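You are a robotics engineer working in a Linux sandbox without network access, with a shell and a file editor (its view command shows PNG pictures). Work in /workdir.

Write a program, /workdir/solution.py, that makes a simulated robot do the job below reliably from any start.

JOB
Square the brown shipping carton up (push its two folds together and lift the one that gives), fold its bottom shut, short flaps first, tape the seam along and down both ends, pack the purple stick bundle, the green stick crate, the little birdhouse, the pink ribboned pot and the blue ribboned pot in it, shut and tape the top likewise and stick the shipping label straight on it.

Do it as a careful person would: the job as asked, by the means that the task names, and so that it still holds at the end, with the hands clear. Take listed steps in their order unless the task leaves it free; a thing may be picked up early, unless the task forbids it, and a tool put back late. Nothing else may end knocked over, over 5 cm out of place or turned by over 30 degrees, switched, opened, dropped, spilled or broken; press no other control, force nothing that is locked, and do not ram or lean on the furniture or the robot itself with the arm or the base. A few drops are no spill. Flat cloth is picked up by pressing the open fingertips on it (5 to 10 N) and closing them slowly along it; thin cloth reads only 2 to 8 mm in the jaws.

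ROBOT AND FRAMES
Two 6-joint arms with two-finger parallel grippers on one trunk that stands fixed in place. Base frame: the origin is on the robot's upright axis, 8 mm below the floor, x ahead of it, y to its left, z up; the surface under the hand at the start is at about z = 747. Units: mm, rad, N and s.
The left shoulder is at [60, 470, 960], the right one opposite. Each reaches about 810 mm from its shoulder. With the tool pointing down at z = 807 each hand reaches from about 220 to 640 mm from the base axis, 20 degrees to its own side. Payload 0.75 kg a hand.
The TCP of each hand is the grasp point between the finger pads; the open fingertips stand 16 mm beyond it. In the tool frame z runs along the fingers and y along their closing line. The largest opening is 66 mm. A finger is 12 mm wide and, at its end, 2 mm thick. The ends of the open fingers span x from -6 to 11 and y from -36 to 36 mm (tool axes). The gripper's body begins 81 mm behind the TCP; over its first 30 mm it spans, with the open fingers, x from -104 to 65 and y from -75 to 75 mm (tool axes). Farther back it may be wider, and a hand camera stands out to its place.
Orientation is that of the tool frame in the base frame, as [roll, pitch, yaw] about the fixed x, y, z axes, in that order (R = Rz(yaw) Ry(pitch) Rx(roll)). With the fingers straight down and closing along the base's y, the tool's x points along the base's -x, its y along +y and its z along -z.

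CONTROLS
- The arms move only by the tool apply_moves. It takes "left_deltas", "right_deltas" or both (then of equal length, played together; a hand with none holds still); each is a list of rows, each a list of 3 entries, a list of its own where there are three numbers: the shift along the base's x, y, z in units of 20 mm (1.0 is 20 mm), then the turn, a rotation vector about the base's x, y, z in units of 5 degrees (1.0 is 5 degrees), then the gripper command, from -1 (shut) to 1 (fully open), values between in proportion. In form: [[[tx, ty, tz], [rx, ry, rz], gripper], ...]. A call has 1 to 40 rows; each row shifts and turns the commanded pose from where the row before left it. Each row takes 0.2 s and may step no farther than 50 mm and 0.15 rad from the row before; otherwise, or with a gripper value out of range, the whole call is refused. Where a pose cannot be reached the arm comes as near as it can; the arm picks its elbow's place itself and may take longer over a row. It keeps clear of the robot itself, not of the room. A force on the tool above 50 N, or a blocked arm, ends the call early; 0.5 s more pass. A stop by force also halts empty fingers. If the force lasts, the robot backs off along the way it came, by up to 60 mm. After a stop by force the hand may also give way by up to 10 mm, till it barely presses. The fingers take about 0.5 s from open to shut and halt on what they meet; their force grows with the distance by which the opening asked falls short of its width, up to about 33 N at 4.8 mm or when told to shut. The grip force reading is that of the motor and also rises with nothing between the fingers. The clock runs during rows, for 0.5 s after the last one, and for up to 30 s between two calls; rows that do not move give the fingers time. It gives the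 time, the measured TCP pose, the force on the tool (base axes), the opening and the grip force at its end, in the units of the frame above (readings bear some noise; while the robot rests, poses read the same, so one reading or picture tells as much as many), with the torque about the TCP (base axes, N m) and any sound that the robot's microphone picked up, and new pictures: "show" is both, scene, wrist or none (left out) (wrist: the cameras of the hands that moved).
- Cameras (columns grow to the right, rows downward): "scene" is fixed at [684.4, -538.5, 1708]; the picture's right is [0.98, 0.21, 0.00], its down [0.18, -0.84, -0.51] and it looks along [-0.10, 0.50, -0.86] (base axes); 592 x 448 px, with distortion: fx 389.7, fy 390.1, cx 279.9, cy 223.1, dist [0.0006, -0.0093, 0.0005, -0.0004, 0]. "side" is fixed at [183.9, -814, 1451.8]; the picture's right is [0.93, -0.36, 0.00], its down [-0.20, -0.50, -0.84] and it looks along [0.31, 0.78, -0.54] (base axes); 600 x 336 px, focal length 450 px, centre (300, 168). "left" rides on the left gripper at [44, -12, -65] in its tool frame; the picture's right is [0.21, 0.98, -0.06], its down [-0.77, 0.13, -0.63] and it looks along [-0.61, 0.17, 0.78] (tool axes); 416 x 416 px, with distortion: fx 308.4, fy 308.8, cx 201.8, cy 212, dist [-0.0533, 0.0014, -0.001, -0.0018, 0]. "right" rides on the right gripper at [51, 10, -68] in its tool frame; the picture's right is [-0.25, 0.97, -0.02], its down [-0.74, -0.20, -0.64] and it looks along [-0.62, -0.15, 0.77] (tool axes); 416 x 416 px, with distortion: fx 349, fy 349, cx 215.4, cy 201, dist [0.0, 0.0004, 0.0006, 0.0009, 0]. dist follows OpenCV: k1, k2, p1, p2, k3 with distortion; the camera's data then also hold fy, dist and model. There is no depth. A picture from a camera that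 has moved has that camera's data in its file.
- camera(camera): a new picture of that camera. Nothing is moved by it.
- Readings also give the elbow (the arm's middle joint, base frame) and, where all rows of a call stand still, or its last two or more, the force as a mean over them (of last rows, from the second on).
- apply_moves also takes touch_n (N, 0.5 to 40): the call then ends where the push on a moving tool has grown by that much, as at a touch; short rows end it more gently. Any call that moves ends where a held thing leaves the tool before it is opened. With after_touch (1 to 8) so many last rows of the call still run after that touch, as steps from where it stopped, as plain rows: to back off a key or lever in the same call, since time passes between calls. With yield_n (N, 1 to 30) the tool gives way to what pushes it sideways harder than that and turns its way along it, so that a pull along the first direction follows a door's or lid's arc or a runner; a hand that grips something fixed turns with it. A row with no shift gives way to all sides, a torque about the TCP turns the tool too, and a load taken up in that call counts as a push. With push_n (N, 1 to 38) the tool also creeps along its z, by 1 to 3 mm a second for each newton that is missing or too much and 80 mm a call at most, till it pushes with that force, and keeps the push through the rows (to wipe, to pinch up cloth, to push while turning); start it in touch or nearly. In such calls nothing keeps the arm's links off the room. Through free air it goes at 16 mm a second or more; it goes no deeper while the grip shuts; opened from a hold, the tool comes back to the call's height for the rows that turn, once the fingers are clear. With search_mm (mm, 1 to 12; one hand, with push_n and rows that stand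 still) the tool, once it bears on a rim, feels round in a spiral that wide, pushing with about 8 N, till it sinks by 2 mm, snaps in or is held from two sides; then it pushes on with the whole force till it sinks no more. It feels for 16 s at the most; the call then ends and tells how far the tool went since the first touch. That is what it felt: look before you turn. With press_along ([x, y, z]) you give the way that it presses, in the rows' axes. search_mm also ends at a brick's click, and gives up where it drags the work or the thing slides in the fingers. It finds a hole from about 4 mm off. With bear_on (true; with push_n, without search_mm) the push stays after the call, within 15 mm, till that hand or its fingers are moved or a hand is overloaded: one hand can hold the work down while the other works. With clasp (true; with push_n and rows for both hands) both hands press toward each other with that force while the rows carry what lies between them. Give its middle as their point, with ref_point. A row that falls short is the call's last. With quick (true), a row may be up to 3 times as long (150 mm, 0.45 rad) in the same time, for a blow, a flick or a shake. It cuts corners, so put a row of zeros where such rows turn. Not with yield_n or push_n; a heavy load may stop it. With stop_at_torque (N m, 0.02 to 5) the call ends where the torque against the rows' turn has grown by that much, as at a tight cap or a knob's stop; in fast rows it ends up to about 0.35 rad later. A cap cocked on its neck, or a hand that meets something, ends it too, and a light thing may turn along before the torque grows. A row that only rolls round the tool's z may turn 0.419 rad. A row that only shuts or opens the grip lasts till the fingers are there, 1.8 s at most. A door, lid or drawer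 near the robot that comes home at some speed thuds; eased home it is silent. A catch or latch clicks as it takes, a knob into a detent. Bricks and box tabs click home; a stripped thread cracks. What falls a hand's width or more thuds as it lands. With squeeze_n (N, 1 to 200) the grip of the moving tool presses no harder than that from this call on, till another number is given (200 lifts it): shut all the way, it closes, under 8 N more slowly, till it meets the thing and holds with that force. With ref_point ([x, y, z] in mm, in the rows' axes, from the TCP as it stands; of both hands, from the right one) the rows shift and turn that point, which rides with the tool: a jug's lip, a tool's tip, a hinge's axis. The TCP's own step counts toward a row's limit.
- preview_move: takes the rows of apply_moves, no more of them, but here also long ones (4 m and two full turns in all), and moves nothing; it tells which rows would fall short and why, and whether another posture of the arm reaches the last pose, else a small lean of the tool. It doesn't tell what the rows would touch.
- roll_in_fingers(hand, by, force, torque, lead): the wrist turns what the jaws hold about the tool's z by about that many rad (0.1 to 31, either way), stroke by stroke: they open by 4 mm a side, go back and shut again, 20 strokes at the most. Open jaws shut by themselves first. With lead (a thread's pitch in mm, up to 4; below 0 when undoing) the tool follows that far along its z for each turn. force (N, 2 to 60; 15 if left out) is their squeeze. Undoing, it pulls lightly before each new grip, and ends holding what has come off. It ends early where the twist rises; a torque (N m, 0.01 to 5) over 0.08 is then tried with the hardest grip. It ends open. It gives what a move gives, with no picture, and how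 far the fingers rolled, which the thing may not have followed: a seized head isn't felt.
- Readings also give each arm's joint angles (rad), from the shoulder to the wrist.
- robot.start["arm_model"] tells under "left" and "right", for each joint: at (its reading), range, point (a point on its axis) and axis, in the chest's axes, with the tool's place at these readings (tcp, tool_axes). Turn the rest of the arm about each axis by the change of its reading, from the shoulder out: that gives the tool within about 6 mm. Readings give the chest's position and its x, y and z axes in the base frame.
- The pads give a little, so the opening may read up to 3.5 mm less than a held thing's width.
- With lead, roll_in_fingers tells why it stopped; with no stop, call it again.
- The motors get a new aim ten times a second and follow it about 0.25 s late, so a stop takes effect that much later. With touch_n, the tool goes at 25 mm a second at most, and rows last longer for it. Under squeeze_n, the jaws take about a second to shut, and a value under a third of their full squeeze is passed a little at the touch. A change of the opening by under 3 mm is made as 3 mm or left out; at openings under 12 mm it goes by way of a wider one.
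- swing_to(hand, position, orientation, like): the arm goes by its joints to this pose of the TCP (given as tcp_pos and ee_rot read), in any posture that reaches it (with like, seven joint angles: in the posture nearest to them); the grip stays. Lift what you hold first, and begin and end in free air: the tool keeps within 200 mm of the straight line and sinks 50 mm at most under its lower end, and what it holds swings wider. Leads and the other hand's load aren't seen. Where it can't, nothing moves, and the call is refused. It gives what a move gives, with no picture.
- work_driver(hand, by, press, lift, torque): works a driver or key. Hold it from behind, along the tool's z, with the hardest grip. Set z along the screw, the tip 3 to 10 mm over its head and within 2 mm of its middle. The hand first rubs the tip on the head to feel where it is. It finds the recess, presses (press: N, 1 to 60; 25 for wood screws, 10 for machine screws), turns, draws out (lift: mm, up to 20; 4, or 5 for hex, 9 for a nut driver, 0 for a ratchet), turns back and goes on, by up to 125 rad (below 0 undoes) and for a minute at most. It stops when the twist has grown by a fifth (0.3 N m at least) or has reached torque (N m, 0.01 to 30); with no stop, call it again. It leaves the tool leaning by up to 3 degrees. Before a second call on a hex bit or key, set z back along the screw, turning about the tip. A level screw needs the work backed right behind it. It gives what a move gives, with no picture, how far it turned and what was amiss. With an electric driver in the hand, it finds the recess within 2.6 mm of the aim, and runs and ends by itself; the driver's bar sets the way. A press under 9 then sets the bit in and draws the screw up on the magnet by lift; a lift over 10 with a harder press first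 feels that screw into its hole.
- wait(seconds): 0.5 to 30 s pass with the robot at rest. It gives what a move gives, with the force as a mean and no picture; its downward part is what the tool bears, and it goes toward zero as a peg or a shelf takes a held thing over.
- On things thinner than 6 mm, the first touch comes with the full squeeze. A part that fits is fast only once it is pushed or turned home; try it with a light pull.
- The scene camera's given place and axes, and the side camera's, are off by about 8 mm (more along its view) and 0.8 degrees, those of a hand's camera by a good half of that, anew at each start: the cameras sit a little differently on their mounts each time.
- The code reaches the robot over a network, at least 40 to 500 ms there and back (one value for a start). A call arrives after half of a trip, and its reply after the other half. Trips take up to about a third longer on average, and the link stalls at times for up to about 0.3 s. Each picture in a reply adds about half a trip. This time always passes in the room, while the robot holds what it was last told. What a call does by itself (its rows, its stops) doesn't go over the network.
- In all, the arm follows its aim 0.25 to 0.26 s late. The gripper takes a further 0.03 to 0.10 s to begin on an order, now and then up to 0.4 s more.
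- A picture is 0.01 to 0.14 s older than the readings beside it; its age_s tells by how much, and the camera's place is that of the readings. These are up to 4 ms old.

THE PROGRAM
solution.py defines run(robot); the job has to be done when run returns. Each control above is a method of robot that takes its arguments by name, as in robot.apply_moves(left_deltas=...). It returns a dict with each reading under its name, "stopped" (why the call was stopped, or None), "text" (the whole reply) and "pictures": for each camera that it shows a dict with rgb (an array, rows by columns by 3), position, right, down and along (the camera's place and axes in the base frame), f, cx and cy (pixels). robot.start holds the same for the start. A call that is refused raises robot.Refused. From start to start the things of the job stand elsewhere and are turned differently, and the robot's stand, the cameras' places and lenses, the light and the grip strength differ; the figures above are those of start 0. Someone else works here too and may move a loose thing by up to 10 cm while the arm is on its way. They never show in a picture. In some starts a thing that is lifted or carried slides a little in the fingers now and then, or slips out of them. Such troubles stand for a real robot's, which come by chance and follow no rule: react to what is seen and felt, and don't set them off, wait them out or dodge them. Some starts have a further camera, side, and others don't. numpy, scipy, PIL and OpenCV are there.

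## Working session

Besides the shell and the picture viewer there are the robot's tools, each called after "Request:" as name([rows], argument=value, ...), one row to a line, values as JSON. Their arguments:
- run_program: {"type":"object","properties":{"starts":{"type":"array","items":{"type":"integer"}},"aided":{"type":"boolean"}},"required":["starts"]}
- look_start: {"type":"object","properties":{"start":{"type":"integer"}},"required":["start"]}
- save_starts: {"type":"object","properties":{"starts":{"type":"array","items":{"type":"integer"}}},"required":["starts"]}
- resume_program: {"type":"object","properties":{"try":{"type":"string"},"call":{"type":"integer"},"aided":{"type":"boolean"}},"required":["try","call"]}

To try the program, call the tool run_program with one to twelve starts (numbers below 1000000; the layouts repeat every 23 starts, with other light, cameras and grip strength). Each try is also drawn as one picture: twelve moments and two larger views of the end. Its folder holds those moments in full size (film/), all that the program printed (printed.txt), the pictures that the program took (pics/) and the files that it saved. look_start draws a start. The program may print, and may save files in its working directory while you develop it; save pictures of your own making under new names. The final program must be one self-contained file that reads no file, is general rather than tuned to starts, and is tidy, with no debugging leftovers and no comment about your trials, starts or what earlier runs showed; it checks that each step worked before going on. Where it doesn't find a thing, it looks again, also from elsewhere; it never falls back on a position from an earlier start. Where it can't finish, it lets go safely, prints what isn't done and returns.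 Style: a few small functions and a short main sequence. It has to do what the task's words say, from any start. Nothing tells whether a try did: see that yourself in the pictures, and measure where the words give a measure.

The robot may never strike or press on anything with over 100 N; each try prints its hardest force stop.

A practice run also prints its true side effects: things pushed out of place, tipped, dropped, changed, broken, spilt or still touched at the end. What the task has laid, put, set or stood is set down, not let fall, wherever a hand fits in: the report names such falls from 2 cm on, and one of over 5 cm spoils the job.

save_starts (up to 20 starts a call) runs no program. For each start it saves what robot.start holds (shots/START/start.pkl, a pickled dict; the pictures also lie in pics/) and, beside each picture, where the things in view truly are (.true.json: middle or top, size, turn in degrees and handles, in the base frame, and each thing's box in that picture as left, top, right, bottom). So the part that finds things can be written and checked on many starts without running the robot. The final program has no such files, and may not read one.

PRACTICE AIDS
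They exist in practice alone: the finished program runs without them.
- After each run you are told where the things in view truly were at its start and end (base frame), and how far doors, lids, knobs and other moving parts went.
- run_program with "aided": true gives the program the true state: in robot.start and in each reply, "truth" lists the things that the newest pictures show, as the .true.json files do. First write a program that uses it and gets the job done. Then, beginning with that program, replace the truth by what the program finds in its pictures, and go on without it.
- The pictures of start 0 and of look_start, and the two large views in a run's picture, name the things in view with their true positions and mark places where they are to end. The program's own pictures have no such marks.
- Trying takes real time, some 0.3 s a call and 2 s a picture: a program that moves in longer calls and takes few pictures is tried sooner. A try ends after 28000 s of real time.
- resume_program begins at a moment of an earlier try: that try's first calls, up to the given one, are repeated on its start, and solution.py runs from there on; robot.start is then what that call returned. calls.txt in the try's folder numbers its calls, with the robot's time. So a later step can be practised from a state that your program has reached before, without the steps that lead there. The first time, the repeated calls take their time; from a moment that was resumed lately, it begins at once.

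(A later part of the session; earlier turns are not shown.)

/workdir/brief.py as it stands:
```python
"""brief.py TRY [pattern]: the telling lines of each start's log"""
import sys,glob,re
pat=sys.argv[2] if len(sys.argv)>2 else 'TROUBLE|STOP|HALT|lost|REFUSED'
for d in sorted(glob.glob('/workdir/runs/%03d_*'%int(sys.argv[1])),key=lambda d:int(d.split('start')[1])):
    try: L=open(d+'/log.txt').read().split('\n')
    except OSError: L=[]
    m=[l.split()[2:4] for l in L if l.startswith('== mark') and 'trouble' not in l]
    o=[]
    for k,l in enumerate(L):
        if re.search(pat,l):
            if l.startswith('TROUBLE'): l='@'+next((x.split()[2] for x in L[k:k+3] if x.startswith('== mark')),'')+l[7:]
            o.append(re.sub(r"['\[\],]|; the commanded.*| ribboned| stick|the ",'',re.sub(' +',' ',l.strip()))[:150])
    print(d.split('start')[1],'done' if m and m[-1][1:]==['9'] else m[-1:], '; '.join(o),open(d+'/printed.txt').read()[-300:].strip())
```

```bash
cd /workdir; python3 brief.py 94 | cut -c1-700
```

```text
25 [['304', '3']] !! STOP call 169 stopped in row 5 (right hand): held thing left tool; lost at 2 1 67; @170 tape gun slipped from fingers make_room93 put_aside76 go68 move55 play36 lose45; !! STOP call 330 stopped in row 1 (left hand): held thing left tool; @397 no tape comes off roll run_tape74 lay_tape50; @448 no tape comes off roll run_tape74 lay_tape50; @500 no tape comes off roll run_tape74 lay_tape50; @557 no tape comes off roll run_tape74 lay_tape50; @571 no tape comes off roll seal11 tape_seam89 persist56 run_tape74 lay_tape50; HALT Halt() 16 6 120 58 136 
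35 [['1059', '7']] !! STOP call 323 stopped in row 24 (left hand): held thing left tool; !! STOP call 325 stopped in row 5 (left hand): held thing left tool; @948 tape does not cover seam and both ends seal11 tape_seam94 expect23; !! STOP call 1073 stopped in row 7 (right hand): force on tool passed its limit at 50 N (readings are from after the; @1074 stopped in row 7 (right hand): force on tool passed its limit at 50 N (readings are from after stop); @1114 fingers did not shut on label as they should stick_label29 pick_up84 expect23; @1155 fingers did not shut on label as they should stick_label29 pick_up84 expect23; @1190 fingers did not shut on label as they should stick_label29 pick_up8
36 [['766', '6']] !! STOP call 289 stopped in row 26 (left hand): held thing left tool; !! STOP call 290 stopped in row 1 (left hand): held thing left tool; !! STOP call 291 stopped in row 1 (left hand): held thing left tool; !! STOP call 292 stopped in row 1 (left hand): held thing left tool; !! STOP call 905 stopped in row 2 (right hand): force on tool passed its limit at 50 N (readings are from after the; @906 stopped in row 2 (right hand): force on tool passed its limit at 50 N (readings are from after stop); !! STOP call 907 stopped in row 4 (right hand): force on tool passed its limit at 50 N (readings are from after the; !! STOP call 908 stopped in row 4 (right hand): force on tool pa
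37 [['781', '6']] @823 fingers missed a short flap seal10 fold_shut125 tuck_in114 expect23; @864 fingers missed a short flap seal10 fold_shut125 tuck_in114 expect23; @899 fingers missed a short flap seal10 fold_shut125 tuck_in114 expect23; @938 fingers missed a short flap seal10 fold_shut125 tuck_in114 expect23; HALT Trouble(fingers missed a short flap) 16 6 120 56 10 125 114 23 
38 done !! STOP call 285 stopped in row 5 (left hand): held thing left tool; !! STOP call 287 stopped in row 10 (left hand): held thing left tool; !! STOP call 296 stopped in row 2 (left hand): held thing left tool; !! STOP call 940 stopped in row 7 (right hand): force on tool passed its limit at 50 N (readings are from after the; @941 stopped in row 7 (right hand): force on tool passed its limit at 50 N (readings are from after stop) 
39 done !! STOP call 355 stopped in row 12 (left hand): held thing left tool; @895 fingers missed a short flap seal10 fold_shut125 tuck_in114 expect23; @935 fingers missed a short flap seal10 fold_shut125 tuck_in114 expect23 
40 [['260', '3']] !! STOP call 290 stopped in row 25 (left hand): held thing left tool; !! STOP call 292 stopped in row 2 (left hand): held thing left tool; !! STOP call 293 stopped in row 3 (left hand): held thing left tool; !! STOP call 301 stopped in row 2 (left hand): held thing left tool; @363 no tape comes off roll run_tape74 lay_tape50; @416 no tape comes off roll run_tape74 lay_tape50; @468 no tape comes off roll run_tape74 lay_tape50; !! STOP call 499 stopped in row 5 (right hand): held thing left tool; lost at 3 2 74; @500 tape gun slipped from fingers run_tape72 take_gun29 go68 move55 play36 lose45; @506 tape gun slipped from fingers seal11 tape_seam89 persist56 run_tape72 take_gu
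41 [['894', '7']] !! STOP call 276 stopped in row 1 (left hand): held thing left tool; !! STOP call 907 stopped in row 1 (right hand): force on tool passed its limit at 51 N (readings are from after the; @908 stopped in row 1 (right hand): force on tool passed its limit at 51 N (readings are from after stop); !! STOP call 948 stopped in row 1 (right hand): force on tool passed its limit at 50 N (readings are from after the; @949 stopped in row 1 (right hand): force on tool passed its limit at 50 N (readings are from after stop); !! STOP call 981 stopped in row 1 (right hand): force on tool passed its limit at 50 N (readings are from after the; @982 stopped in row 1 (right hand): force on too
42 [['492', '5']] !! STOP call 326 stopped in row 24 (left hand): held thing left tool; !! STOP call 793 stopped in row 2 (left hand): force on tool passed its limit at 64 N (readings are from after the; @794 stopped in row 2 (left hand): force on tool passed its limit at 64 N (readings are from after stop); @831 blue pot is not to be seen pack84 see184; @869 blue pot is not to be seen pack84 see184; @909 blue pot is not to be seen pack84 see184; HALT Trouble(blue pot is not to be seen) 16 6 120 56 84 184 
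43 done !! STOP call 317 stopped in row 16 (left hand): held thing left tool; !! STOP call 838 stopped in row 1 (left hand): held thing left tool 
44 [['565', '3']] !! STOP call 599 stopped in row 4 (left hand): held thing left tool; !! STOP call 600 stopped in row 1 (left hand): held thing left tool; @663 no tape comes off roll run_tape74 lay_tape50; @722 no tape comes off roll run_tape74 lay_tape50; !! STOP call 766 stopped in row 4 (right hand): force on tool passed its limit at 50 N (readings are from after the; @767 stopped in row 4 (right hand): force on tool passed its limit at 50 N (readings are from after stop); !! STOP call 768 stopped in row 5 (right hand): force on tool passed its limit at 50 N (readings are from after the; !! STOP call 813 stopped in row 4 (right hand): force on tool passed its limit at 50 N (readings are 
45 [['284', '3']] @389 no tape comes off roll run_tape77 lay_tape50; @443 right arm cannot reach  362. 136. 1120. run_tape75 lay_tape46 braced29 move54 leg266; !! STOP call 444 stopped in row 4 (right hand): force on tool passed its limit at 50 N (readings are from after the; !! STOP call 445 stopped in row 4 (right hand): force on tool passed its limit at 50 N (readings are from after the; @446 stopped in row 4 (right hand): force on tool passed its limit at 50 N (readings are from after stop); !! STOP call 447 stopped in row 4 (right hand): force on tool passed its limit at 50 N (readings are from after the; !! STOP call 448 stopped in row 8 (right hand): force on tool passed its limit at 
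```

```bash
cd /workdir && ls && wc -l src/*.py && cat dev.py && cat show.sh brief.py res.py whole.py
```

```text
__pycache__
an1.py
an10.py
an11.py
an12.py
an13.py
an14.py
an15.py
an16.py
an17.py
an18.py
an19.py
an2.py
an20.py
an21.py
an22.py
an23.py
an24.py
an25.py
an26.py
an27.py
an28.py
an29.py
an3.py
an30.py
an4.py
an5.py
an6.py
an7.py
an8.py
an9.py
both.sh
brief.py
build.py
cam.py
d.sh
dev.py
ed.py
ex1.py
final.py
hands.sh
jf.py
jq.py
last.sh
lib0.py
log.txt
mont.py
pics
res.py
runs
shots
show.sh
solution.py
src
src_old5
src_old6
start0
tmp
whole.py
zoom.py
  293 src/a_arm.py
  114 src/b_shapes.py
  171 src/c_rig.py
  149 src/d_camera.py
  275 src/e_sight.py
  107 src/f_carry.py
  168 src/g_square.py
  143 src/h_fold.py
   94 src/i_tape.py
   88 src/j_pack.py
   47 src/k_label.py
  123 src/l_clear.py
   72 src/m_main.py
 1844 total
"""practice helpers: loads src/*.py into one namespace, adds logging and truth"""
import sys,glob,pickle,builtins,time,traceback
for _f in sorted(glob.glob('/workdir/src/*.py')): exec(compile(open(_f).read(),_f,'exec'))
np.set_printoptions(precision=1,suppress=True,linewidth=200)
_log=None
def log(*a):
    global _log
    if _log is None: _log=open('log.txt','w')
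    builtins.print(*a,file=_log,flush=True)
DOWN=axes(-Z,-X)
T={}
HALT=[1];KEEP=[1]
class Halt(Exception): pass
def halting(f):
    def g(robot):
        try: f(robot)
        except (Halt,Trouble) as e: log('HALT',repr(e),[l.lineno for l in traceback.extract_tb(e.__traceback__)])
    return g
class Spy:
    def __init__(s,robot): s._r=robot;s.start=robot.start;s.Refused=robot.Refused;s.n=0;s.upd(robot.start);s.last=robot.start
    def upd(s,r):
        for x in r.get('truth') or []: T[x['name'].replace('brown shipping carton ','').replace('brown shipping ','')]=dict(x,n=s.n)
    def __getattr__(s,k):
        def f(**kw):
            try: r=getattr(s._r,k)(**kw)
            except s.Refused as e: log('REFUSED',k,e,np.degrees(kw.get('like',0)),[np.degrees(s.last[a+'_joint angles']) for a in('left','right')],s.last['text'][-600:]);raise
            s.n+=1;s.upd(r)
            if 'clock' in r: s.last=r
            if r.get('stopped'):
                log('!! STOP call',s.n,r['stopped'][:110])
                if HALT and 'force' in r['stopped']: raise Halt()
            for l in r['text'].split('\n'):
                if any(w in l.lower() for w in('sound','heard','thud','click','micro','short','reach')): log('  ~',s.n,l[:150])
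            if k=='camera' and KEEP: pickle.dump(dict(pic=r['pictures'][kw['camera']],read={a:b for a,b in s.last.items() if a not in('pictures','arm_model','truth')},T=dict(T)),open(f"c{s.n:03d}_{kw['camera']}.pkl",'wb'))
            return r
        return f
def short(k): return ''.join(w[0] for w in k.split())
def state(rig,tag='',*pics):
    for p in pics: rig.robot.camera(camera=p)
    c=T.get('carton',{});n=rig.robot.n
    log('##',n,tag,[int(x) for x in c.get('centre',[])],c.get('yaw'),c.get('tilt'),'' if c.get('n')==n else '?',' '.join(f"{short(k)}={v['now']:.0f}{'' if v['n']==n else '?'}" for k,v in sorted(T.items(),key=lambda kv:kv[0].split()[1:]+kv[0].split()) if 'now' in v))
def rep(rig,tag='',*arms):
    for a in arms or rig.arms:
        log('  ',rig.robot.n,tag,a.name,a.pose.p,'err',a.pose.p-a.goal.p,'dq',np.degrees(a.motors-a.aim),'w',a.width,'F',rig.robot.last[a.name+'_contact_force'])
CAL={(19,'left'):([.4,-.6,0,-1.8,-1,2.2],[-.7,1.2,-4.3]),(19,'right'):([.2,.4,-.7,-.8,1.1,1.],[1.9,0,-1.0]),(5,'left'):([.7,.4,-.3,-2.2,.9,3],[4.3,2.1,1.7]),(5,'right'):([.2,0,.1,-1.5,3.4,-.4],[11.7,3.3,.4]),(3,'left'):([-1.1,.1,.1,3.7,1.7,-1.2],[7.4,-3.1,.4]),(3,'right'):([1,.2,-.1,-3.1,1.1,-1.3],[4.9,2,1.9])}
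def setup(robot,s=None):
    rig=Rig(Spy(robot))
    for a in rig.arms:
        if s is not None: a.offsets=np.radians(CAL[s,a.name][0]);a.base=Pose(a.mount+CAL[s,a.name][1])
        if robot.start[a.name+'_grip_force']>15: a.grip=0
    return rig
class FakeRobot:
    """kinematics only"""
    class Refused(Exception): pass
    def __init__(s,n):
        import json
        s.start=pickle.load(open(f'/workdir/shots/{n}/start.pkl','rb'));tr=[]
        for f in sorted(glob.glob(f'/workdir/shots/{n}/pics/*.true.json')):
            d=json.load(open(f));tr+=d if isinstance(d,list) else d['things']
        s.start['truth']=tr;s.fake=True
    def __getattr__(s,k):
        return lambda **kw:dict(s.start,stopped=None,text='',truth=[])
def dry(run,n):
    import os;os.makedirs('/tmp/dry',exist_ok=True);os.chdir('/tmp/dry')
    def note(self,reply):
        self.reply=reply
        for a in self.arms: a.motors=a.aim.copy()
        return reply
    def swing(self,arm,aim,command): arm.aim,arm.command,arm.sure=aim,command,True;arm.motors=aim.copy()
    Rig.note=note;Rig.swing=swing
    try: run(FakeRobot(n))
    finally: print(open('log.txt').read())
def qs(rig,tag=''): log('   q',tag,*[np.degrees(a.aim).round() for a in rig.arms])
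def thing(k): 
    t=T[k];log('   T',k,t['n'],t['centre'],t.get('yaw'),t.get('tilt'),t.get('handles',''),t.get('foot_top_z'))
PROBE=['side']
def probe(rig,tag=''):
    if isinstance(rig.robot._r,FakeRobot): return qs(rig,tag)
    if PROBE:
        state(rig,tag,*PROBE);log('      err',*[(a.pose.p-a.goal.p).round() for a in rig.arms],[a.width for a in rig.arms])
def steps(rig,ways,**k):
    for st in zip(*ways.values()): rig.move({a:[s] for a,s in zip(ways,st)},**k);probe(rig)
FLIP=[False]
def mark(rig,tag='',**extra):
    n=rig.robot.n;log('== mark',n,tag)
    pickle.dump(dict(rig={k:v for k,v in vars(rig).items() if k not in('robot','reply')},T=dict(T),extra=extra),open(f'mark{n}.pkl','wb'))
def resume(robot,tr,n,s='*'):
    d=pickle.load(open(glob.glob(f'/workdir/runs/{tr:03d}_start{s}/mark{n}.pkl')[0],'rb'));T.update(d['T'])
    if isinstance(robot,FakeRobot): robot.start['truth']=[]
    rig=Rig.__new__(Rig);vars(rig).update(d['rig']);rig.robot=Spy(robot);rig.robot.n=n;rig.heard=[]
    return rig,d['extra']
TN={'flat carton':'carton','tape gun':'red tape gun','label':'shipping label'}
def ints(v): return str(np.round(v).astype(int).tolist()).replace(',','')
def seen_log(rig,name,pose,fit,tag=""):
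    t=T.get(TN.get(name,name));e=''
    if t and 'centre' in t:
        if name=='flat carton' and 'gauge' not in T: T['gauge']=dict(g=pose.p-t['centre']+Z*1.8)
        e='err '+ints((pose.p-t['centre']-T['gauge']['g'])[:2])
    log(rig.robot.n,'saw'+tag,name,ints(pose.p),round(pose.yaw),'%.2f'%fit,e)
def carton_log(rig,guess,box,fit,views,tag=""):
    n=rig.robot.n;log(n,"near %.2f"%fit) if tag else log(n,'box',ints(box.pose.p),'moved',ints((box.pose.p-guess.pose.p)[:2]),'%.0f'%(box.pose@guess.pose.inv).yaw,'shear %.0f'%box.shear,ints(box.upper),'%.2f'%fit,len(views))
    if 'gauge' in T and views and not tag:
        W=[t['centre']+T['gauge']['g'] for k,t in T.items() if (k=='carton' or k.endswith('wall')) and t['n']>n-12]
        log('     true',*[f"{short(k)}={v['now']:.0f}" for k,v in sorted(T.items(),key=lambda kv:kv[0].split()[1:]+['blfr'.find(kv[0][0])*'x']) if 'now' in v and abs(v['now'])>1.5 and short(k) not in('lw','rw')],'walls off',*[ints(min((box.wall(i).p-w for i in range(4)),key=np.linalg.norm)) for w in W])
    ims=[]
    for v in views:
        im=v.rgb.copy();cv2.drawContours(im,cv2.findContours(silhouette(v,box.panels()),cv2.RETR_LIST,cv2.CHAIN_APPROX_NONE)[0],-1,(0,255,0),1);ims.append(im)
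    if ims: cv2.imwrite(f'box{n:04d}.jpg',np.hstack(ims)[...,::-1]);pickle.dump((views,guess,box),open(f'box{n:04d}.pkl','wb'))
def keep(rig,V,spots): pickle.dump(dict(V=V,T=T,arms=rig.arms,spots=spots),open('survey.pkl','wb'))
def fake(rig): return isinstance(rig.robot._r,FakeRobot)
def gun_in_hand(rig):
    if fake(rig) or 'gauge' not in T: return
    rig.robot.camera(camera='right');g=T['red tape gun'];P=(rig.right.pose@GUN_GRIP.inv).inv;c,h=P(np.array([g['centre'],g['handles'][0]])+T['gauge']['g']);d=c-h
    log('      gun',g['n']==rig.robot.n,'centre',ints(c),'dip %.0f swing %.0f'%(np.degrees(np.arctan2(d[2],d[0])),np.degrees(np.arctan2(d[1],d[0]))-10.4))
def stowed_log(rig,arm,name):
    if fake(rig) or 'gauge' not in T: return
    rig.robot.camera(camera=arm.name);t=T[name];log('   stowed',t['n']==rig.robot.n,ints(t['centre']+T['gauge']['g']-rig.things[name].p),'tilt',t.get('tilt'))
def job(rig,first=0,last=99):
    for k,(what,step) in list(enumerate(JOB))[first:last]:
        t=time.time();persist(rig,step,rig.arms);mark(rig,f'{k} {what} %.0fs clock %.0f'%(time.time()-t,rig.robot.last['clock']))
def blind():
    """dry runs: kinematics only, things are where they are thought to be"""
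    g=globals()
    def note(self,reply):
        self.reply=reply
        for a in self.arms: a.motors=a.aim.copy();a.width=a.grip or 21
        self.heard=['rip']
        return reply
    def swing(self,arm,aim,command): arm.aim,arm.command,arm.sure=aim,command,True;arm.motors=aim.copy()
    Rig.note=note;Rig.swing=swing;g['snap']=lambda rig,arm:None;g['probe']=lambda *a:0;g['see']=lambda rig,name,views=():rig.things[name]
    g['fit_carton']=lambda v,b,l:(b,1);g['carton_log']=lambda rig,a,b,f,v,t=0:t or len(v) in(2,4) or log('   views',len(v));g['likeness']=lambda *a:1;g['strays']=lambda *a:[];g['tape_tints']=lambda *a:np.ones(3)
    for k in THINGS: THINGS[k]=THINGS[k]._replace(widths=(-1,99))
def trouble_log(rig):
    e=sys.exc_info()[1];TROUBLES.append(e)
    log('TROUBLE',e,[l.name+str(l.lineno) for l in traceback.extract_tb(e.__traceback__)][1:]);rig.robot.camera(camera='scene');mark(rig,'trouble')
    if len(TROUBLES)>MOST[0]: raise Halt()
TROUBLES=[];MOST=[5]
View.opening=66
def stepwise():
    """braced moves step by step with forces logged"""
    g=globals();old=g['braced']
    def braced(rig,arm,way,*a,**pace):
        for step in steps_of(way):
            old(rig,arm,step,*a,**pace);probe(rig);log('      err F',*[ints(rig.robot.last[a.name+'_contact_force']) for a in rig.arms])
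    g['braced']=braced
def dump(rig,x): pickle.dump(x,open(f'dump{rig.robot.n}.pkl','wb'))
d=${D:-$(sh last.sh)}; sed 's/[bflr][bt]f=-\?0?\? //g; s/ dq \[[^]]*\]//; s/\. / /g; s/\.\]/]/g; s/  */ /g; s/rip, /r/g; s/ ribboned//; s/ stick / /' $d/log.txt | tr '\n' '@' | sed 's/@ err/ err/g; s/@ true/ true/g; s/@ ~ [0-9]* heard:/ ~/g' | tr '@' '\n' | sed "s, [lr]w=[0-9]*?\?,,g; s, [bflr][bt]f=-\?[012]?\? , ,g; s, [bflr][bt]f=-\?[012]?\? , ,g; s, [bflr]bf=9[01]?\?,,g" | cut -c1-190; cp $d/film.png tmp/m.png
"""brief.py TRY [pattern]: the telling lines of each start's log"""
import sys,glob,re
pat=sys.argv[2] if len(sys.argv)>2 else 'TROUBLE|STOP|HALT|lost|REFUSED'
for d in sorted(glob.glob('/workdir/runs/%03d_*'%int(sys.argv[1])),key=lambda d:int(d.split('start')[1])):
    try: L=open(d+'/log.txt').read().split('\n')
    except OSError: L=[]
    m=[l.split()[2:4] for l in L if l.startswith('== mark') and 'trouble' not in l]
    o=[]
    for k,l in enumerate(L):
        if re.search(pat,l):
            if l.startswith('TROUBLE'): l='@'+next((x.split()[2] for x in L[k:k+3] if x.startswith('== mark')),'')+l[7:]
            o.append(re.sub(r"['\[\],]|; the commanded.*| ribboned| stick|the ",'',re.sub(' +',' ',l.strip()))[:150])
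    print(d.split('start')[1],'done' if m and m[-1][1:]==['9'] else m[-1:], '; '.join(o),open(d+'/printed.txt').read()[-300:].strip())
"""res.py TRY START MARK 'code' : writes a solution.py that resumes"""
import sys
t,s,n,code=sys.argv[1:5]
open('/workdir/solution.py','w').write(f'''import sys; sys.path.insert(0,'/workdir')
from dev import *
import dev
KEEP.clear();PROBE[:]=[]
@halting
def run(robot):
    rig=resume(robot,{t},{n},{s})[0]
'''+''.join('    '+l+'\n' for l in code.split('\n')))
import sys; sys.path.insert(0,'/workdir')
from dev import *
KEEP.clear();HALT.clear();PROBE[:]=[]
@halting
def run(robot):
    job(setup(robot))
```

```bash
cd /workdir && cat src/a_arm.py src/b_shapes.py src/c_rig.py
```

```text
import re
from collections import namedtuple
from contextlib import suppress
from functools import lru_cache, partial
from itertools import combinations, product

import cv2
import numpy as np
from scipy import ndimage
from scipy.optimize import least_squares, minimize
from scipy.spatial import cKDTree
from scipy.spatial.transform import Rotation

X, Y, Z = np.eye(3)


class Trouble(Exception):
    """A step could not be done."""


def expect(condition, complaint):
    if not condition:
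        raise Trouble(complaint)


# ---------------------------------------------------------------- geometry

def vec(*values):
    return np.array(values, float)


def unit(v):
    return np.asarray(v, float) / np.linalg.norm(v)


def spin(rotvec):
    return cv2.Rodrigues(np.asarray(rotvec, float))[0]


def turn(axis, degrees):
    return spin(unit(axis) * np.radians(degrees))


def rotvec(matrix):
    return cv2.Rodrigues(matrix)[0][:, 0]


def axes(z, x=None, y=None):
    """The rotation with this z axis whose x (or y) axis is nearest to the given one."""
    z = unit(z)
    x = unit(np.cross(y, z) if x is None else x - z * (x @ z))
    return np.stack([x, np.cross(z, x), z], 1)


class Pose:
    """A rigid frame; `pose @ other` chains frames and `pose(points)` maps points."""

    def __init__(self, p=(0, 0, 0), R=np.eye(3)):
        self.p, self.R = np.array(p, float), np.array(R, float)

    def __matmul__(self, other):
        return Pose(self(other.p), self.R @ other.R)

    def __call__(self, points):
        return np.asarray(points, float) @ self.R.T + self.p

    def __add__(self, shift):
        return Pose(self.p + shift, self.R)

    @property
    def inv(self):
        return Pose(-self.p @ self.R, self.R.T)

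    @property
    def yaw(self):
        return np.degrees(np.arctan2(self.R[1, 0], self.R[0, 0]))

    def toward(self, other, part):
        return Pose(self.p + (other.p - self.p) * part, spin(rotvec(other.R @ self.R.T) * part) @ self.R)


def placed(point, at, R):
    """The frame with rotation R whose own `point` lies `at` the given place."""
    return Pose(at - R @ point, R)


def apart(a, b):
    """How far two poses differ, in mm at a hand's width from their origins."""
    return np.linalg.norm(a.p - b.p) + 50 * np.linalg.norm(a.R - b.R)


# ---------------------------------------------------------------- arms

UPPER_ARM, FOREARM, HAND, ELBOW_CRANK, REACH = 305.9, 300.0, 199.7, 0.1974, 598
JOINT_MIN = vec(-3.054, -1.815, 0.21, -3.054, -1.832, -3.054)
JOINT_MAX = vec(3.054, 1.221, 3.106, 3.054, 2.199, 3.054)
JOINT_FRICTION = np.radians([0.24, 0.7, 0.55, 0.28, 0.33, 0.3])
JOINT_SAG = np.radians([0, 0.22, 0.1, 0.9, 0.4, 0])
JOINT_STIFFNESS = vec(150, 270, 270, 95, 95, 20)
OPEN, ROW_SECONDS = 66.0, 0.2
TIP, NO_LOAD = vec(0, 0, 16), (0.0, (0, 0, 0))


def forward(q):
    """The tool's pose and the elbow's place, from the shoulder."""
    waist = spin(Z * q[0])
    elbow = waist @ spin(Y * (q[1] + ELBOW_CRANK))[:, 2] * UPPER_ARM
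    forearm = waist @ spin(Y * (q[1] + q[2]))
    R = forearm @ spin(Z * q[3]) @ spin(Y * q[4]) @ spin(Z * q[5])
    return Pose(elbow + forearm[:, 2] * FOREARM + R[:, 2] * HAND, R), elbow


def inverse(pose):
    """The joint angles for a tool pose from the shoulder, with the wrist bent either way."""
    wrist = pose.p - pose.R[:, 2] * HAND
    bend = np.arccos(np.clip((wrist @ wrist - UPPER_ARM ** 2 - FOREARM ** 2) / (2 * UPPER_ARM * FOREARM), -1, 1))
    lift = np.arctan2(np.hypot(*wrist[:2]), wrist[2])
    lift -= np.arctan2(FOREARM * np.sin(bend), UPPER_ARM + FOREARM * np.cos(bend))
    waist = np.arctan2(wrist[1], wrist[0])
    M = (spin(Z * waist) @ spin(Y * (lift + bend))).T @ pose.R
    return [vec(waist, lift - ELBOW_CRANK, bend + ELBOW_CRANK, np.arctan2(s * M[1, 2], s * M[0, 2]),
                s * np.arccos(np.clip(M[2, 2], -1, 1)), np.arctan2(s * M[2, 1], -s * M[2, 0])) for s in (1, -1)]


def joint_margin(q):
    return min((q - JOINT_MIN).min(), (JOINT_MAX - q).min())


def slack(q):
    """How far the joints are from their limits, the arm from being stretched out and the hand from the forearm."""
    bracket = np.arccos(-0.88 * np.sin(q[4]) * np.cos(q[5]) - 0.46 * np.cos(q[4]))
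    return min(joint_margin(q) - 0.04, q[2] - 0.52, bracket - 0.5)


def stride(a, b):
    """The step between two postures, in rows."""
    p, q = forward(a)[0], forward(b)[0]
    return max(np.abs(b - a).max() / 0.22, np.linalg.norm(q.p - p.p) / 44, np.linalg.norm(q.R - p.R) / 0.186)


def joint_torque(q, load, force, at):
    """N m on each joint from the arm's weight with a load (kg, place), and from a force at a point of the tool."""
    tool, elbow = forward(q)
    wrist = tool.p - tool.R[:, 2] * HAND
    across, along = spin(Z * q[0])[:, 1], unit(wrist - elbow)
    points = np.array([Z * 0, Z * 0, elbow, wrist, wrist, wrist])
    hinges = np.array([Z, across, across, along, spin(along * q[3]) @ across, tool.R[:, 2]])
    masses = [(0.8, elbow * 0.7, 2), (0.74, elbow + (wrist - elbow) * 0.63, 3), (0.67, tool((-10, 0, -110)), 6),
              (load[0], tool(load[1]), 6)]
    levers = sum(kg * (place - points) * (np.arange(6) < carriers)[:, None] for kg, place, carriers in masses)
    weight = 9.81e-3 * (levers[:, 0] * hinges[:, 1] - levers[:, 1] * hinges[:, 0])
    return weight, 1e-3 * (np.cross(hinges, tool(at) - points) @ force)


class Step:
    """A goal for a hand: a pose or joint angles, an opening, and the force it is to press with there."""

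    def __init__(self, to=None, grip=None, force=(0, 0, 0)):
        self.to, self.grip, self.force = to, grip, np.array(force, float)

    @classmethod
    def of(cls, goal):
        return goal if isinstance(goal, cls) else cls(grip=goal) if goal is None or np.isscalar(goal) else cls(goal)


def steps_of(way):
    """A way is a list of steps, poses, openings and pauses, or a list of legs that are such lists."""
    return [step for leg in way for step in steps_of(leg)] if isinstance(way, (list, tuple)) else [Step.of(way)]


class Arm:
    """One arm: its calibration, its aim, and the lead that its soft joints need."""

    def __init__(self, name, reply):
        self.name, self.side = name, 1 if name == "left" else -1
        self.signs = vec(-self.side, 1, 1, -self.side, 1, -self.side)
        self.mount = vec(60, 470 * self.side, 960)
        self.base, self.offsets = Pose(self.mount), np.zeros(6)
        self.unload()
        self.read(reply)
        self.grip, self.camera = self.width, Camera(self, reply["pictures"][name])
        self.restart()

    def unload(self):
        self.held, self.hold, self.load, self.contact, self.cargo = None, None, NO_LOAD, TIP, TIP

    def read(self, reply):
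        self.motors = np.array(reply[self.name + "_joint angles"])[[0, 1, 3, 4, 5, 6]] * self.signs
        self.told = Pose(reply[self.name + "_tcp_pos"],
                         Rotation.from_euler("xyz", reply[self.name + "_ee_rot"]).as_matrix())
        self.width = reply[self.name + "_grip_width"]

    def restart(self):
        """Takes the measured pose as the aim, as the robot does after a stop."""
        self.aim, self.sure = self.motors.copy(), False
        sag = 0.85 * JOINT_SAG * joint_torque(self.motors, NO_LOAD, Z * 0, TIP)[0]
        self.command = forward(self.motors - sag)[0] + self.mount
        self.drag, self.trim, self.force = np.zeros(6), np.zeros(6), np.zeros(3)

    @property
    def row(self):
        return self.aim, self.grip, self.force

    def pose_at(self, motors):
        return self.base @ forward(motors + self.offsets)[0]

    @property
    def pose(self):
        return self.pose_at(self.motors)

    @property
    def goal(self):
        return self.pose_at(self.aim)

    def postures(self, pose):
        return [q - self.offsets for q in inverse(self.base.inv @ pose)]

    def solve(self, pose, near):
        q = self.postures(pose)[int(near[4] + self.offsets[4] < 0)]
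        return q + 2 * np.pi * np.round((near - q) / (2 * np.pi))

    def trace(self, way):
        """The least slack along a way in the better posture, with the joint angles and openings that it passes."""
        steps, opening = [], self.grip
        for step in steps_of(way):
            opening = opening if step.grip is None else step.grip
            steps.append((steps[-1][0] if step.to is None else step.to, opening))
        options = []
        for first in self.postures(steps[0][0]):
            rows, least = [(first, steps[0][1])], min(slack(first), 2.5 * abs(first[4]) - 0.1)
            for (a, _), (b, opening) in zip(steps, steps[1:]):
                count = int(np.linalg.norm(a.R - b.R) / 0.3 + np.linalg.norm(a.p - b.p) / 25) + 1
                for part in np.arange(1, count + 1) / count if least > -0.5 else ():
                    q = self.solve(a.toward(b, part), rows[-1][0])
                    least = min(least, slack(q), 2.5 * q[4] * np.sign(first[4]) - 0.1, 0.5 - abs(q[3] - rows[-1][0][3]) / 4)
                    rows.append((q, opening))
            options.append((min(least, 0.3) - 0.01 * abs(first[3]), rows))
        return max(options, key=lambda option: option[0])

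    def body(self, q, opening):
        """Points on the forearm, the hand and what it holds."""
        tool, elbow = forward(q + self.offsets)
        forearm = Pose(elbow, spin(Z * q[0]) @ spin(Y * (q[1] + q[2])))
        held = self.width if opening == 0 == self.grip else 0
        points = [forearm(FOREARM_POINTS), tool(hand_points(round(max(opening, held)))), tool(self.cargo)]
        return self.base(np.vstack(points))

    def seconds(self, row, step, speed, rate):
        q, grip, force = row
        if step.to is None:
            return 0
        a, b = self.pose_at(q), step.to if isinstance(step.to, Pose) else self.pose_at(step.to)
        angle = np.linalg.norm(rotvec(b.R @ a.R.T) if isinstance(step.to, Pose) else step.to - q)
        return max(np.linalg.norm(b.p - a.p) / speed, np.degrees(angle) / rate, np.linalg.norm(step.force - force) / 20)

    def leg(self, row, step, count):
        """So many rows of (joint angles, opening, force) from this row to the step; poses in a straight line."""
        q, grip, force = row
        if step.to is None:
            return [(q, grip if step.grip is None else step.grip, force)] * count
        start, rows = self.pose_at(q), []
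        for part in np.arange(1, count + 1) / count:
            if isinstance(step.to, Pose):
                q = self.solve(start.toward(step.to, part), q)
                if joint_margin(q) < -0.03 or q[2] < JOINT_MIN[2] + 0.02:
                    raise Trouble(f"the {self.name} arm cannot reach {np.round(step.to.p)}")
            else:
                q = row[0] + (step.to - row[0]) * part
            opening = grip if step.grip is None else grip + (step.grip - grip) * part
            rows.append((q, opening, force + (step.force - force) * part))
        return rows

    def correct(self):
        """A joint that fell short gets more lead; one that went too far is led the other way."""
        miss = self.aim - self.motors
        way = np.sign(miss) * (np.abs(miss) > 0.0015)
        self.trim = np.clip(self.trim + miss * (way * self.drag > 0.7), -0.03, 0.03)
        self.drag = np.where(way, way, self.drag)

    def rows_to(self, q, grip, force):
        """The shift and turn of the command that bring the motors to q, against friction and gravity."""
        step = q - self.aim
        self.drag += (np.sign(step) - self.drag) * (1 - np.exp(-np.abs(step) / 0.005))
        self.trim *= np.exp(-np.abs(step).max() / 0.5)
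        torque, push = joint_torque(q, self.load, force, self.contact)
        friction = JOINT_FRICTION + np.radians(0.08) * abs(torque[1]) * vec(0, 1, 0, 0, 0, 0)
        lead = self.drag * friction - JOINT_SAG * torque + push / JOINT_STIFFNESS + self.trim
        command = forward(np.clip(q + lead, JOINT_MIN + 0.02, JOINT_MAX - 0.02))[0] + self.mount
        shift, twist = command.p - self.command.p, rotvec(command.R @ self.command.R.T)
        part = 1 / max(1, np.linalg.norm(shift) / 49, np.linalg.norm(twist) / 0.148)
        self.aim, self.command, self.grip, self.force = q, self.command.toward(command, part), grip, force
        return [(shift * part / 20).tolist(), (np.degrees(twist) * part / 5).tolist(),
                float(np.clip(2 * grip / OPEN - 1, -1, 1))]


# ---------------------------------------------------------------- shapes

DOWN = axes(-Z, -X)
CARD, HALF_WIDTH, HALF_LENGTH, RIM, FLAP_END = 3.5, 86.7, 121.7, 47.0, 136.0
LID = RIM + 1.5 * CARD
BACK, LEFT, FRONT, RIGHT = range(4)
SHUT = (90, 90, 90, 90)


class Block:
    """A box about the origin of a frame, its upright edges rounded by some radius."""

    def __init__(self, pose, size, radius=0):
        self.pose, self.half, self.radius = pose, np.array(size, float) / 2, radius

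    def distance(self, points):
        d = np.abs((points - self.pose.p) @ self.pose.R) - self.half
        flat = d[..., :2] + self.radius
        flat = np.linalg.norm(np.maximum(flat, 0), axis=-1) + np.minimum(flat.max(-1), 0) - self.radius
        return np.hypot(np.maximum(flat, 0), np.maximum(d[..., 2], 0)) + np.minimum(np.maximum(flat, d[..., 2]), 0)

    def outline(self, *levels):
        """Points round the block at levels from -1 (its foot) to 1 (its top)."""
        angles = np.radians(np.arange(0, 360, 30 if self.radius else 45))
        ways = np.stack([np.cos(angles), np.sin(angles), 0 * angles], 1)
        ring = np.sign(ways.round(3)) * (self.half - self.radius) + ways * self.radius
        return self.pose(np.vstack([ring + Z * self.half * level for level in levels]))

    def filling(self):
        return self.pose(grid(*(np.linspace(-half, half, int(half / 10) + 2) for half in self.half)))


class Cloud:
    """A body that is known by points on it."""

    def __init__(self, points):
        self.tree = cKDTree(points)

    def distance(self, points):
        return self.tree.query(points, distance_upper_bound=70)[0] - 20


def clearance(points, blocks):
    """The least distance of each set of points from the blocks."""
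    return np.min([block.distance(points).min(-1) for block in blocks], 0)


def grid(xs, ys, zs):
    return np.stack(np.meshgrid(xs, ys, zs, indexing="ij"), -1).reshape(-1, 3).astype(float)


FOREARM_POINTS = grid((-25, 25), (-30, 30), np.linspace(30, 300, 8))


def finger_points(opening, side):
    widths = [(z, np.interp(z, (-48, 16), (27, 6)), np.interp(z, (-48, 16), (26, 3))) for z in (16, 6, -6, -20, -34, -48, -65)]
    return np.vstack([grid((-half, 0, half), side * (opening / 2 + vec(0, thick)), (z,)) for z, half, thick in widths])


@lru_cache
def hand_points(opening):
    """Points on the fingers, their rail, both cameras and the wrist, in the tool frame."""
    parts = [grid((-18, 22), np.linspace(-76, 76, 7), (-81, -103)), grid((50, 65), (-18, 18), (-75, -95)),
             grid((-60, -85, -110), (-25, 0, 25), (-102, -143)), grid((-35, 0, 35), (-35, 0, 35), (-130, -165, -200))]
    return np.vstack(parts + [finger_points(opening, side) for side in (1, -1)])


class Carton:
    """The tube about its middle: x to the back wall, y to the left one, z to the upper flaps.

    Shear and flap angles are in degrees; a flap counts inward from the plane of its wall."""

    def __init__(self, pose, shear=0, upper=(0, 0, 0, 0), lower=(0, 0, 0, 0)):
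        self.pose, self.shear, self.upper, self.lower = pose, shear, np.array(upper, float), np.array(lower, float)

    def but(self, **changes):
        return Carton(**{**vars(self), **changes})

    def wall(self, side):
        """The middle of a wall, with x pointing out of the carton."""
        skew, R = turn(Z, -self.shear), turn(Z, 90 * side)
        if side in (BACK, FRONT):
            return self.pose @ Pose(skew @ R @ X * HALF_WIDTH, R)
        return self.pose @ Pose(R @ X * HALF_LENGTH, skew @ R)

    def flap(self, side, angle, end=1):
        """The middle of a flap's hinge, with z along the flap and x out of its outer face."""
        height = RIM + CARD * (side in (BACK, FRONT))
        return self.wall(side) @ Pose(Z * height * end, turn(X, 90 - 90 * end) @ turn(Y, -angle))

    def panels(self):
        """The corners of each wall and flap."""
        panels = []
        for side, half in enumerate((HALF_LENGTH, HALF_WIDTH) * 2):
            flap = grid((-1, 1), (3 - half, half - 3), (0, 84 + CARD * (side % 2)))
            panels += [self.wall(side)(grid((-1, 1), (-half, half), (-50, 50))),
                       self.flap(side, self.upper[side])(flap), self.flap(side, self.lower[side], -1)(flap)]
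        return panels

    def bulk(self):
        """The carton as one solid, and the flaps that stand out from it."""
        top, foot = (max(LID, RIM + 89 * np.cos(np.radians(angles)).max()) for angles in (self.upper, self.lower))
        skew = 2 * HALF_WIDTH * abs(np.sin(np.radians(self.shear)))
        size = (2 * HALF_WIDTH + CARD, 2 * HALF_LENGTH + CARD + skew, top + foot)
        return [Block(self.pose @ Pose(Z * (top - foot) / 2), size)] + [
            Block(self.flap(side, angle) @ Pose((-15, 0, 44)), (34, 240 - 70 * (side % 2), 88))
            for side, angle in enumerate(self.upper) if angle < 0]

    def lining(self):
        """The walls and upper flaps, thickened outward, for work inside the carton."""
        return [Block(frame @ Pose((40 - CARD / 2, 0, middle)), (80, 240 - 70 * (side % 2), height)) for side in range(4)
                for frame, middle, height in ((self.wall(side), 0, 100), (self.flap(side, self.upper[side]), 44, 88))]


# ---------------------------------------------------------------- moving

class Rig:
    """The robot with both arms, moved in true poses, and what it knows of the table."""

    def __init__(self, robot):
        self.robot, self.room, self.things, self.packed, self.heard = robot, {}, {}, {}, []
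        self.table = self.flat_place = self.place = self.carton = self.bound_for = self.gun_home = None
        self.left, self.right = self.arms = Arm("left", robot.start), Arm("right", robot.start)

    def note(self, reply):
        self.heard += re.findall(r"heard:.*", reply["text"])
        for arm in self.arms:
            arm.read(reply)
            arm.sure &= f"{arm.name} hand out of reach" not in reply["text"]
        return reply

    def play(self, tracks):
        """Runs lists of (joint angles, opening, force), one entry a row; an arm without a list keeps its aim."""
        count, done = len(next(iter(tracks.values()))), 0
        tracks = {arm: tracks.get(arm, [arm.row] * count) for arm in self.arms}
        while done < count:
            rows = {arm.name + "_deltas": [arm.rows_to(*entry) for entry in track[done:done + 40]]
                    for arm, track in tracks.items()}
            stopped = self.note(self.robot.apply_moves(**rows))["stopped"]
            if not stopped:
                done += 40
                continue
            for arm in self.arms:
                arm.restart()
            expect("left the tool" in stopped, stopped)
            for arm in self.arms:
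                if arm.held and f"{arm.name} hand" in stopped:
                    self.lose(arm)
            done = min(done + int(re.search(r"\d+|$", stopped)[0] or 40) - 1, count - 1)

    def lose(self, arm):
        name = arm.held
        if name in self.things:
            now = arm.pose @ arm.hold.inv;log('lost at',ints(now.p-self.things[name].p))
            remember(self, name, level(*now.p[:2], self.things[name].p[2], now.yaw))
        arm.unload()
        raise Trouble(f"the {name} slipped from the fingers")

    def move(self, ways, speed=130, rate=32):
        """Leads each arm along its way, step by step in time with the other."""
        tracks = {arm: [arm.row] for arm in ways}
        for stage in zip(*map(steps_of, ways.values())):
            stage = dict(zip(ways, stage))
            seconds = max(arm.seconds(tracks[arm][-1], step, speed, rate) for arm, step in stage.items())
            for arm, step in stage.items():
                tracks[arm] += arm.leg(tracks[arm][-1], step, max(1, int(np.ceil(seconds / ROW_SECONDS - 0.01))))
        self.play(self.smooth(tracks))

    @staticmethod
    def smooth(tracks):
        """Splits the rows that are too long."""
        out = {arm: [] for arm in tracks}
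        for k in range(1, len(next(iter(tracks.values())))):
            parts = int(max(stride(t[k - 1][0], t[k][0]) for t in tracks.values())) + 1
            for arm, t in tracks.items():
                out[arm] += [(q, *t[k][1:]) for q in np.linspace(t[k - 1][0], t[k][0], parts + 1)[1:]]
        return out

    def go(self, arm, *way, **pace):
        self.move({arm: way}, **pace)

    def both(self, ways, **pace):
        self.move(dict(zip(self.arms, ways)), **pace)

    def settle(self, *arms, within=1.5):
        """In free air, trims the commands until the hands are at their aims."""
        for _ in range(4):
            off = [arm for arm in arms if np.linalg.norm(arm.pose.p - arm.goal.p) > within]
            if not off:
                return
            for arm in off:
                arm.correct()
            self.play({arm: [arm.row] for arm in off})
            arms = [arm for arm in arms if arm.sure]

    def swing(self, arm, aim, command):
        """Tells the robot an arm's posture and command outright, where rows only tell changes."""
        with suppress(self.robot.Refused):
            self.note(self.robot.swing_to(hand=arm.name, position=command.p.tolist(),
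                                          orientation=Rotation.from_matrix(command.R).as_euler("xyz").tolist(),
                                          like=np.insert(aim * arm.signs, 2, 0).tolist()))
            arm.aim, arm.command, arm.sure = aim, command, True
        if np.abs(arm.motors - aim).max() > 0.25:
            arm.restart()
            raise Trouble(f"the {arm.name} arm does not take the posture that it needs")

    def other(self, arm):
        return self.arms[arm is self.left]

    def blocks(self, arm, without=()):
        """What is in an arm's way."""
        other = self.other(arm)
        room = {**self.room, "other arm": [Cloud(other.body(other.aim, other.grip))]}
        return [block for name, blocks in room.items() if name not in without for block in blocks]

    @staticmethod
    def leeway(arm, way, blocks, needed=-15):
        """The least room along a way, in mm: to the blocks, and to the arm's limits at 100 mm a radian."""
        if np.linalg.norm(steps_of(way)[0].to(-Z * HAND) - arm.mount) > REACH + 15:
            return -np.inf
        least, rows = arm.trace(way)
        if 100 * least < needed:
            return 100 * least - 100
        return min(100 * least, clearance(np.vstack([arm.body(*row) for row in rows]), blocks))

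    def choose(self, arm, ways, without=(), enough=15, least=-8):
        """The first of the ways with enough leeway, else the one with the most."""
        blocks, best = self.blocks(arm, without), None
        for way in ways:
            leeway = self.leeway(arm, way, blocks, least)
            if leeway > least:
                least, best = leeway, way
            if leeway >= enough:
                break
        if best is None:
            raise Trouble(f"the {arm.name} arm has no room for its work")
        return best

    def route(self, arm, goal, opening):
        """Postures that lead the arm through free air to a goal."""
        blocks, chance = self.blocks(arm), np.random.default_rng(0)
        parts = np.linspace(0, 1, 8 + int(2 * stride(arm.aim, goal)))[:, None]
        bulges = np.hstack([np.interp(parts, (0, 0.1, 0.5, 0.9, 1), row) for row in np.eye(5)[1:4]])
        line = arm.aim + (goal - arm.aim) * np.interp(parts, (0, 0.1, 0.9, 1), (0, 0.04, 0.96, 1))
        best, detour, route = -np.inf, np.zeros((3, 6)), line
        for trial in range(150):
            bends = -vec(0, 0.1, 0, 0, 0, 0) * trial + np.zeros((3, 1))
            if trial > 6:
                bends = 0.9 * detour + chance.normal(0, chance.uniform(0.03, 0.3), (3, 6)) * (1, 1, 1, 1, 0, 1)
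            way = np.clip(line + bulges @ bends, np.minimum(JOINT_MIN + 0.1, line), np.maximum(JOINT_MAX - 0.1, line))
            points = np.array([arm.body(q, opening) for q in way])
            room = np.minimum(clearance(points, blocks), [100 * slack(q) + 30 for q in way])
            wanted = np.min([room[k] - 3 + 0.2 * np.abs(points - points[k]).max((1, 2)) for k in (0, -1)], 0)
            spare = (room - np.minimum(wanted, 30)).min()
            if spare > best:
                best, detour, route = spare, bends, way
            if best >= -trial / 10:
                return route
        if best < -22:
            raise Trouble(f"the {arm.name} arm finds no free way")
        return route

    def follow(self, arm, goal, opening):
        route = self.route(arm, goal, max(opening, arm.grip))
        self.play(self.smooth({arm: [arm.row] + [(q, opening, Z * 0) for q in route]}))

    def flip_wrist(self, arm, goal):
        """Bends the wrist the other way, high over the arm's own side; rows cannot lead it through straight."""
        straight, bend = vec(0, -0.2, 1.95, 0, 0, 0) + (arm.aim + goal) * (0.15, 0, 0, 0.5, 0, 0.5), np.eye(6)[4] * 0.17
        before, after = (straight + bend * np.sign(q[4]) for q in (arm.aim, goal))
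        self.follow(arm, before, arm.grip)
        self.swing(arm, after, forward(after)[0] + arm.mount)

    def travel(self, ways):
        """Takes the arms through free air to the first steps of their ways, in postures that suit the rest."""
        for arm, way in ways.items():
            goal, opening = arm.trace(way)[1][0]
            if goal[4] * arm.aim[4] < 0:
                self.flip_wrist(arm, goal)
            self.follow(arm, goal, opening)
            if not arm.sure or np.abs(arm.motors - goal).max() > 0.5 or apart(arm.pose, arm.goal) > 18:
                self.swing(arm, goal, arm.command)
        self.settle(*ways)
```

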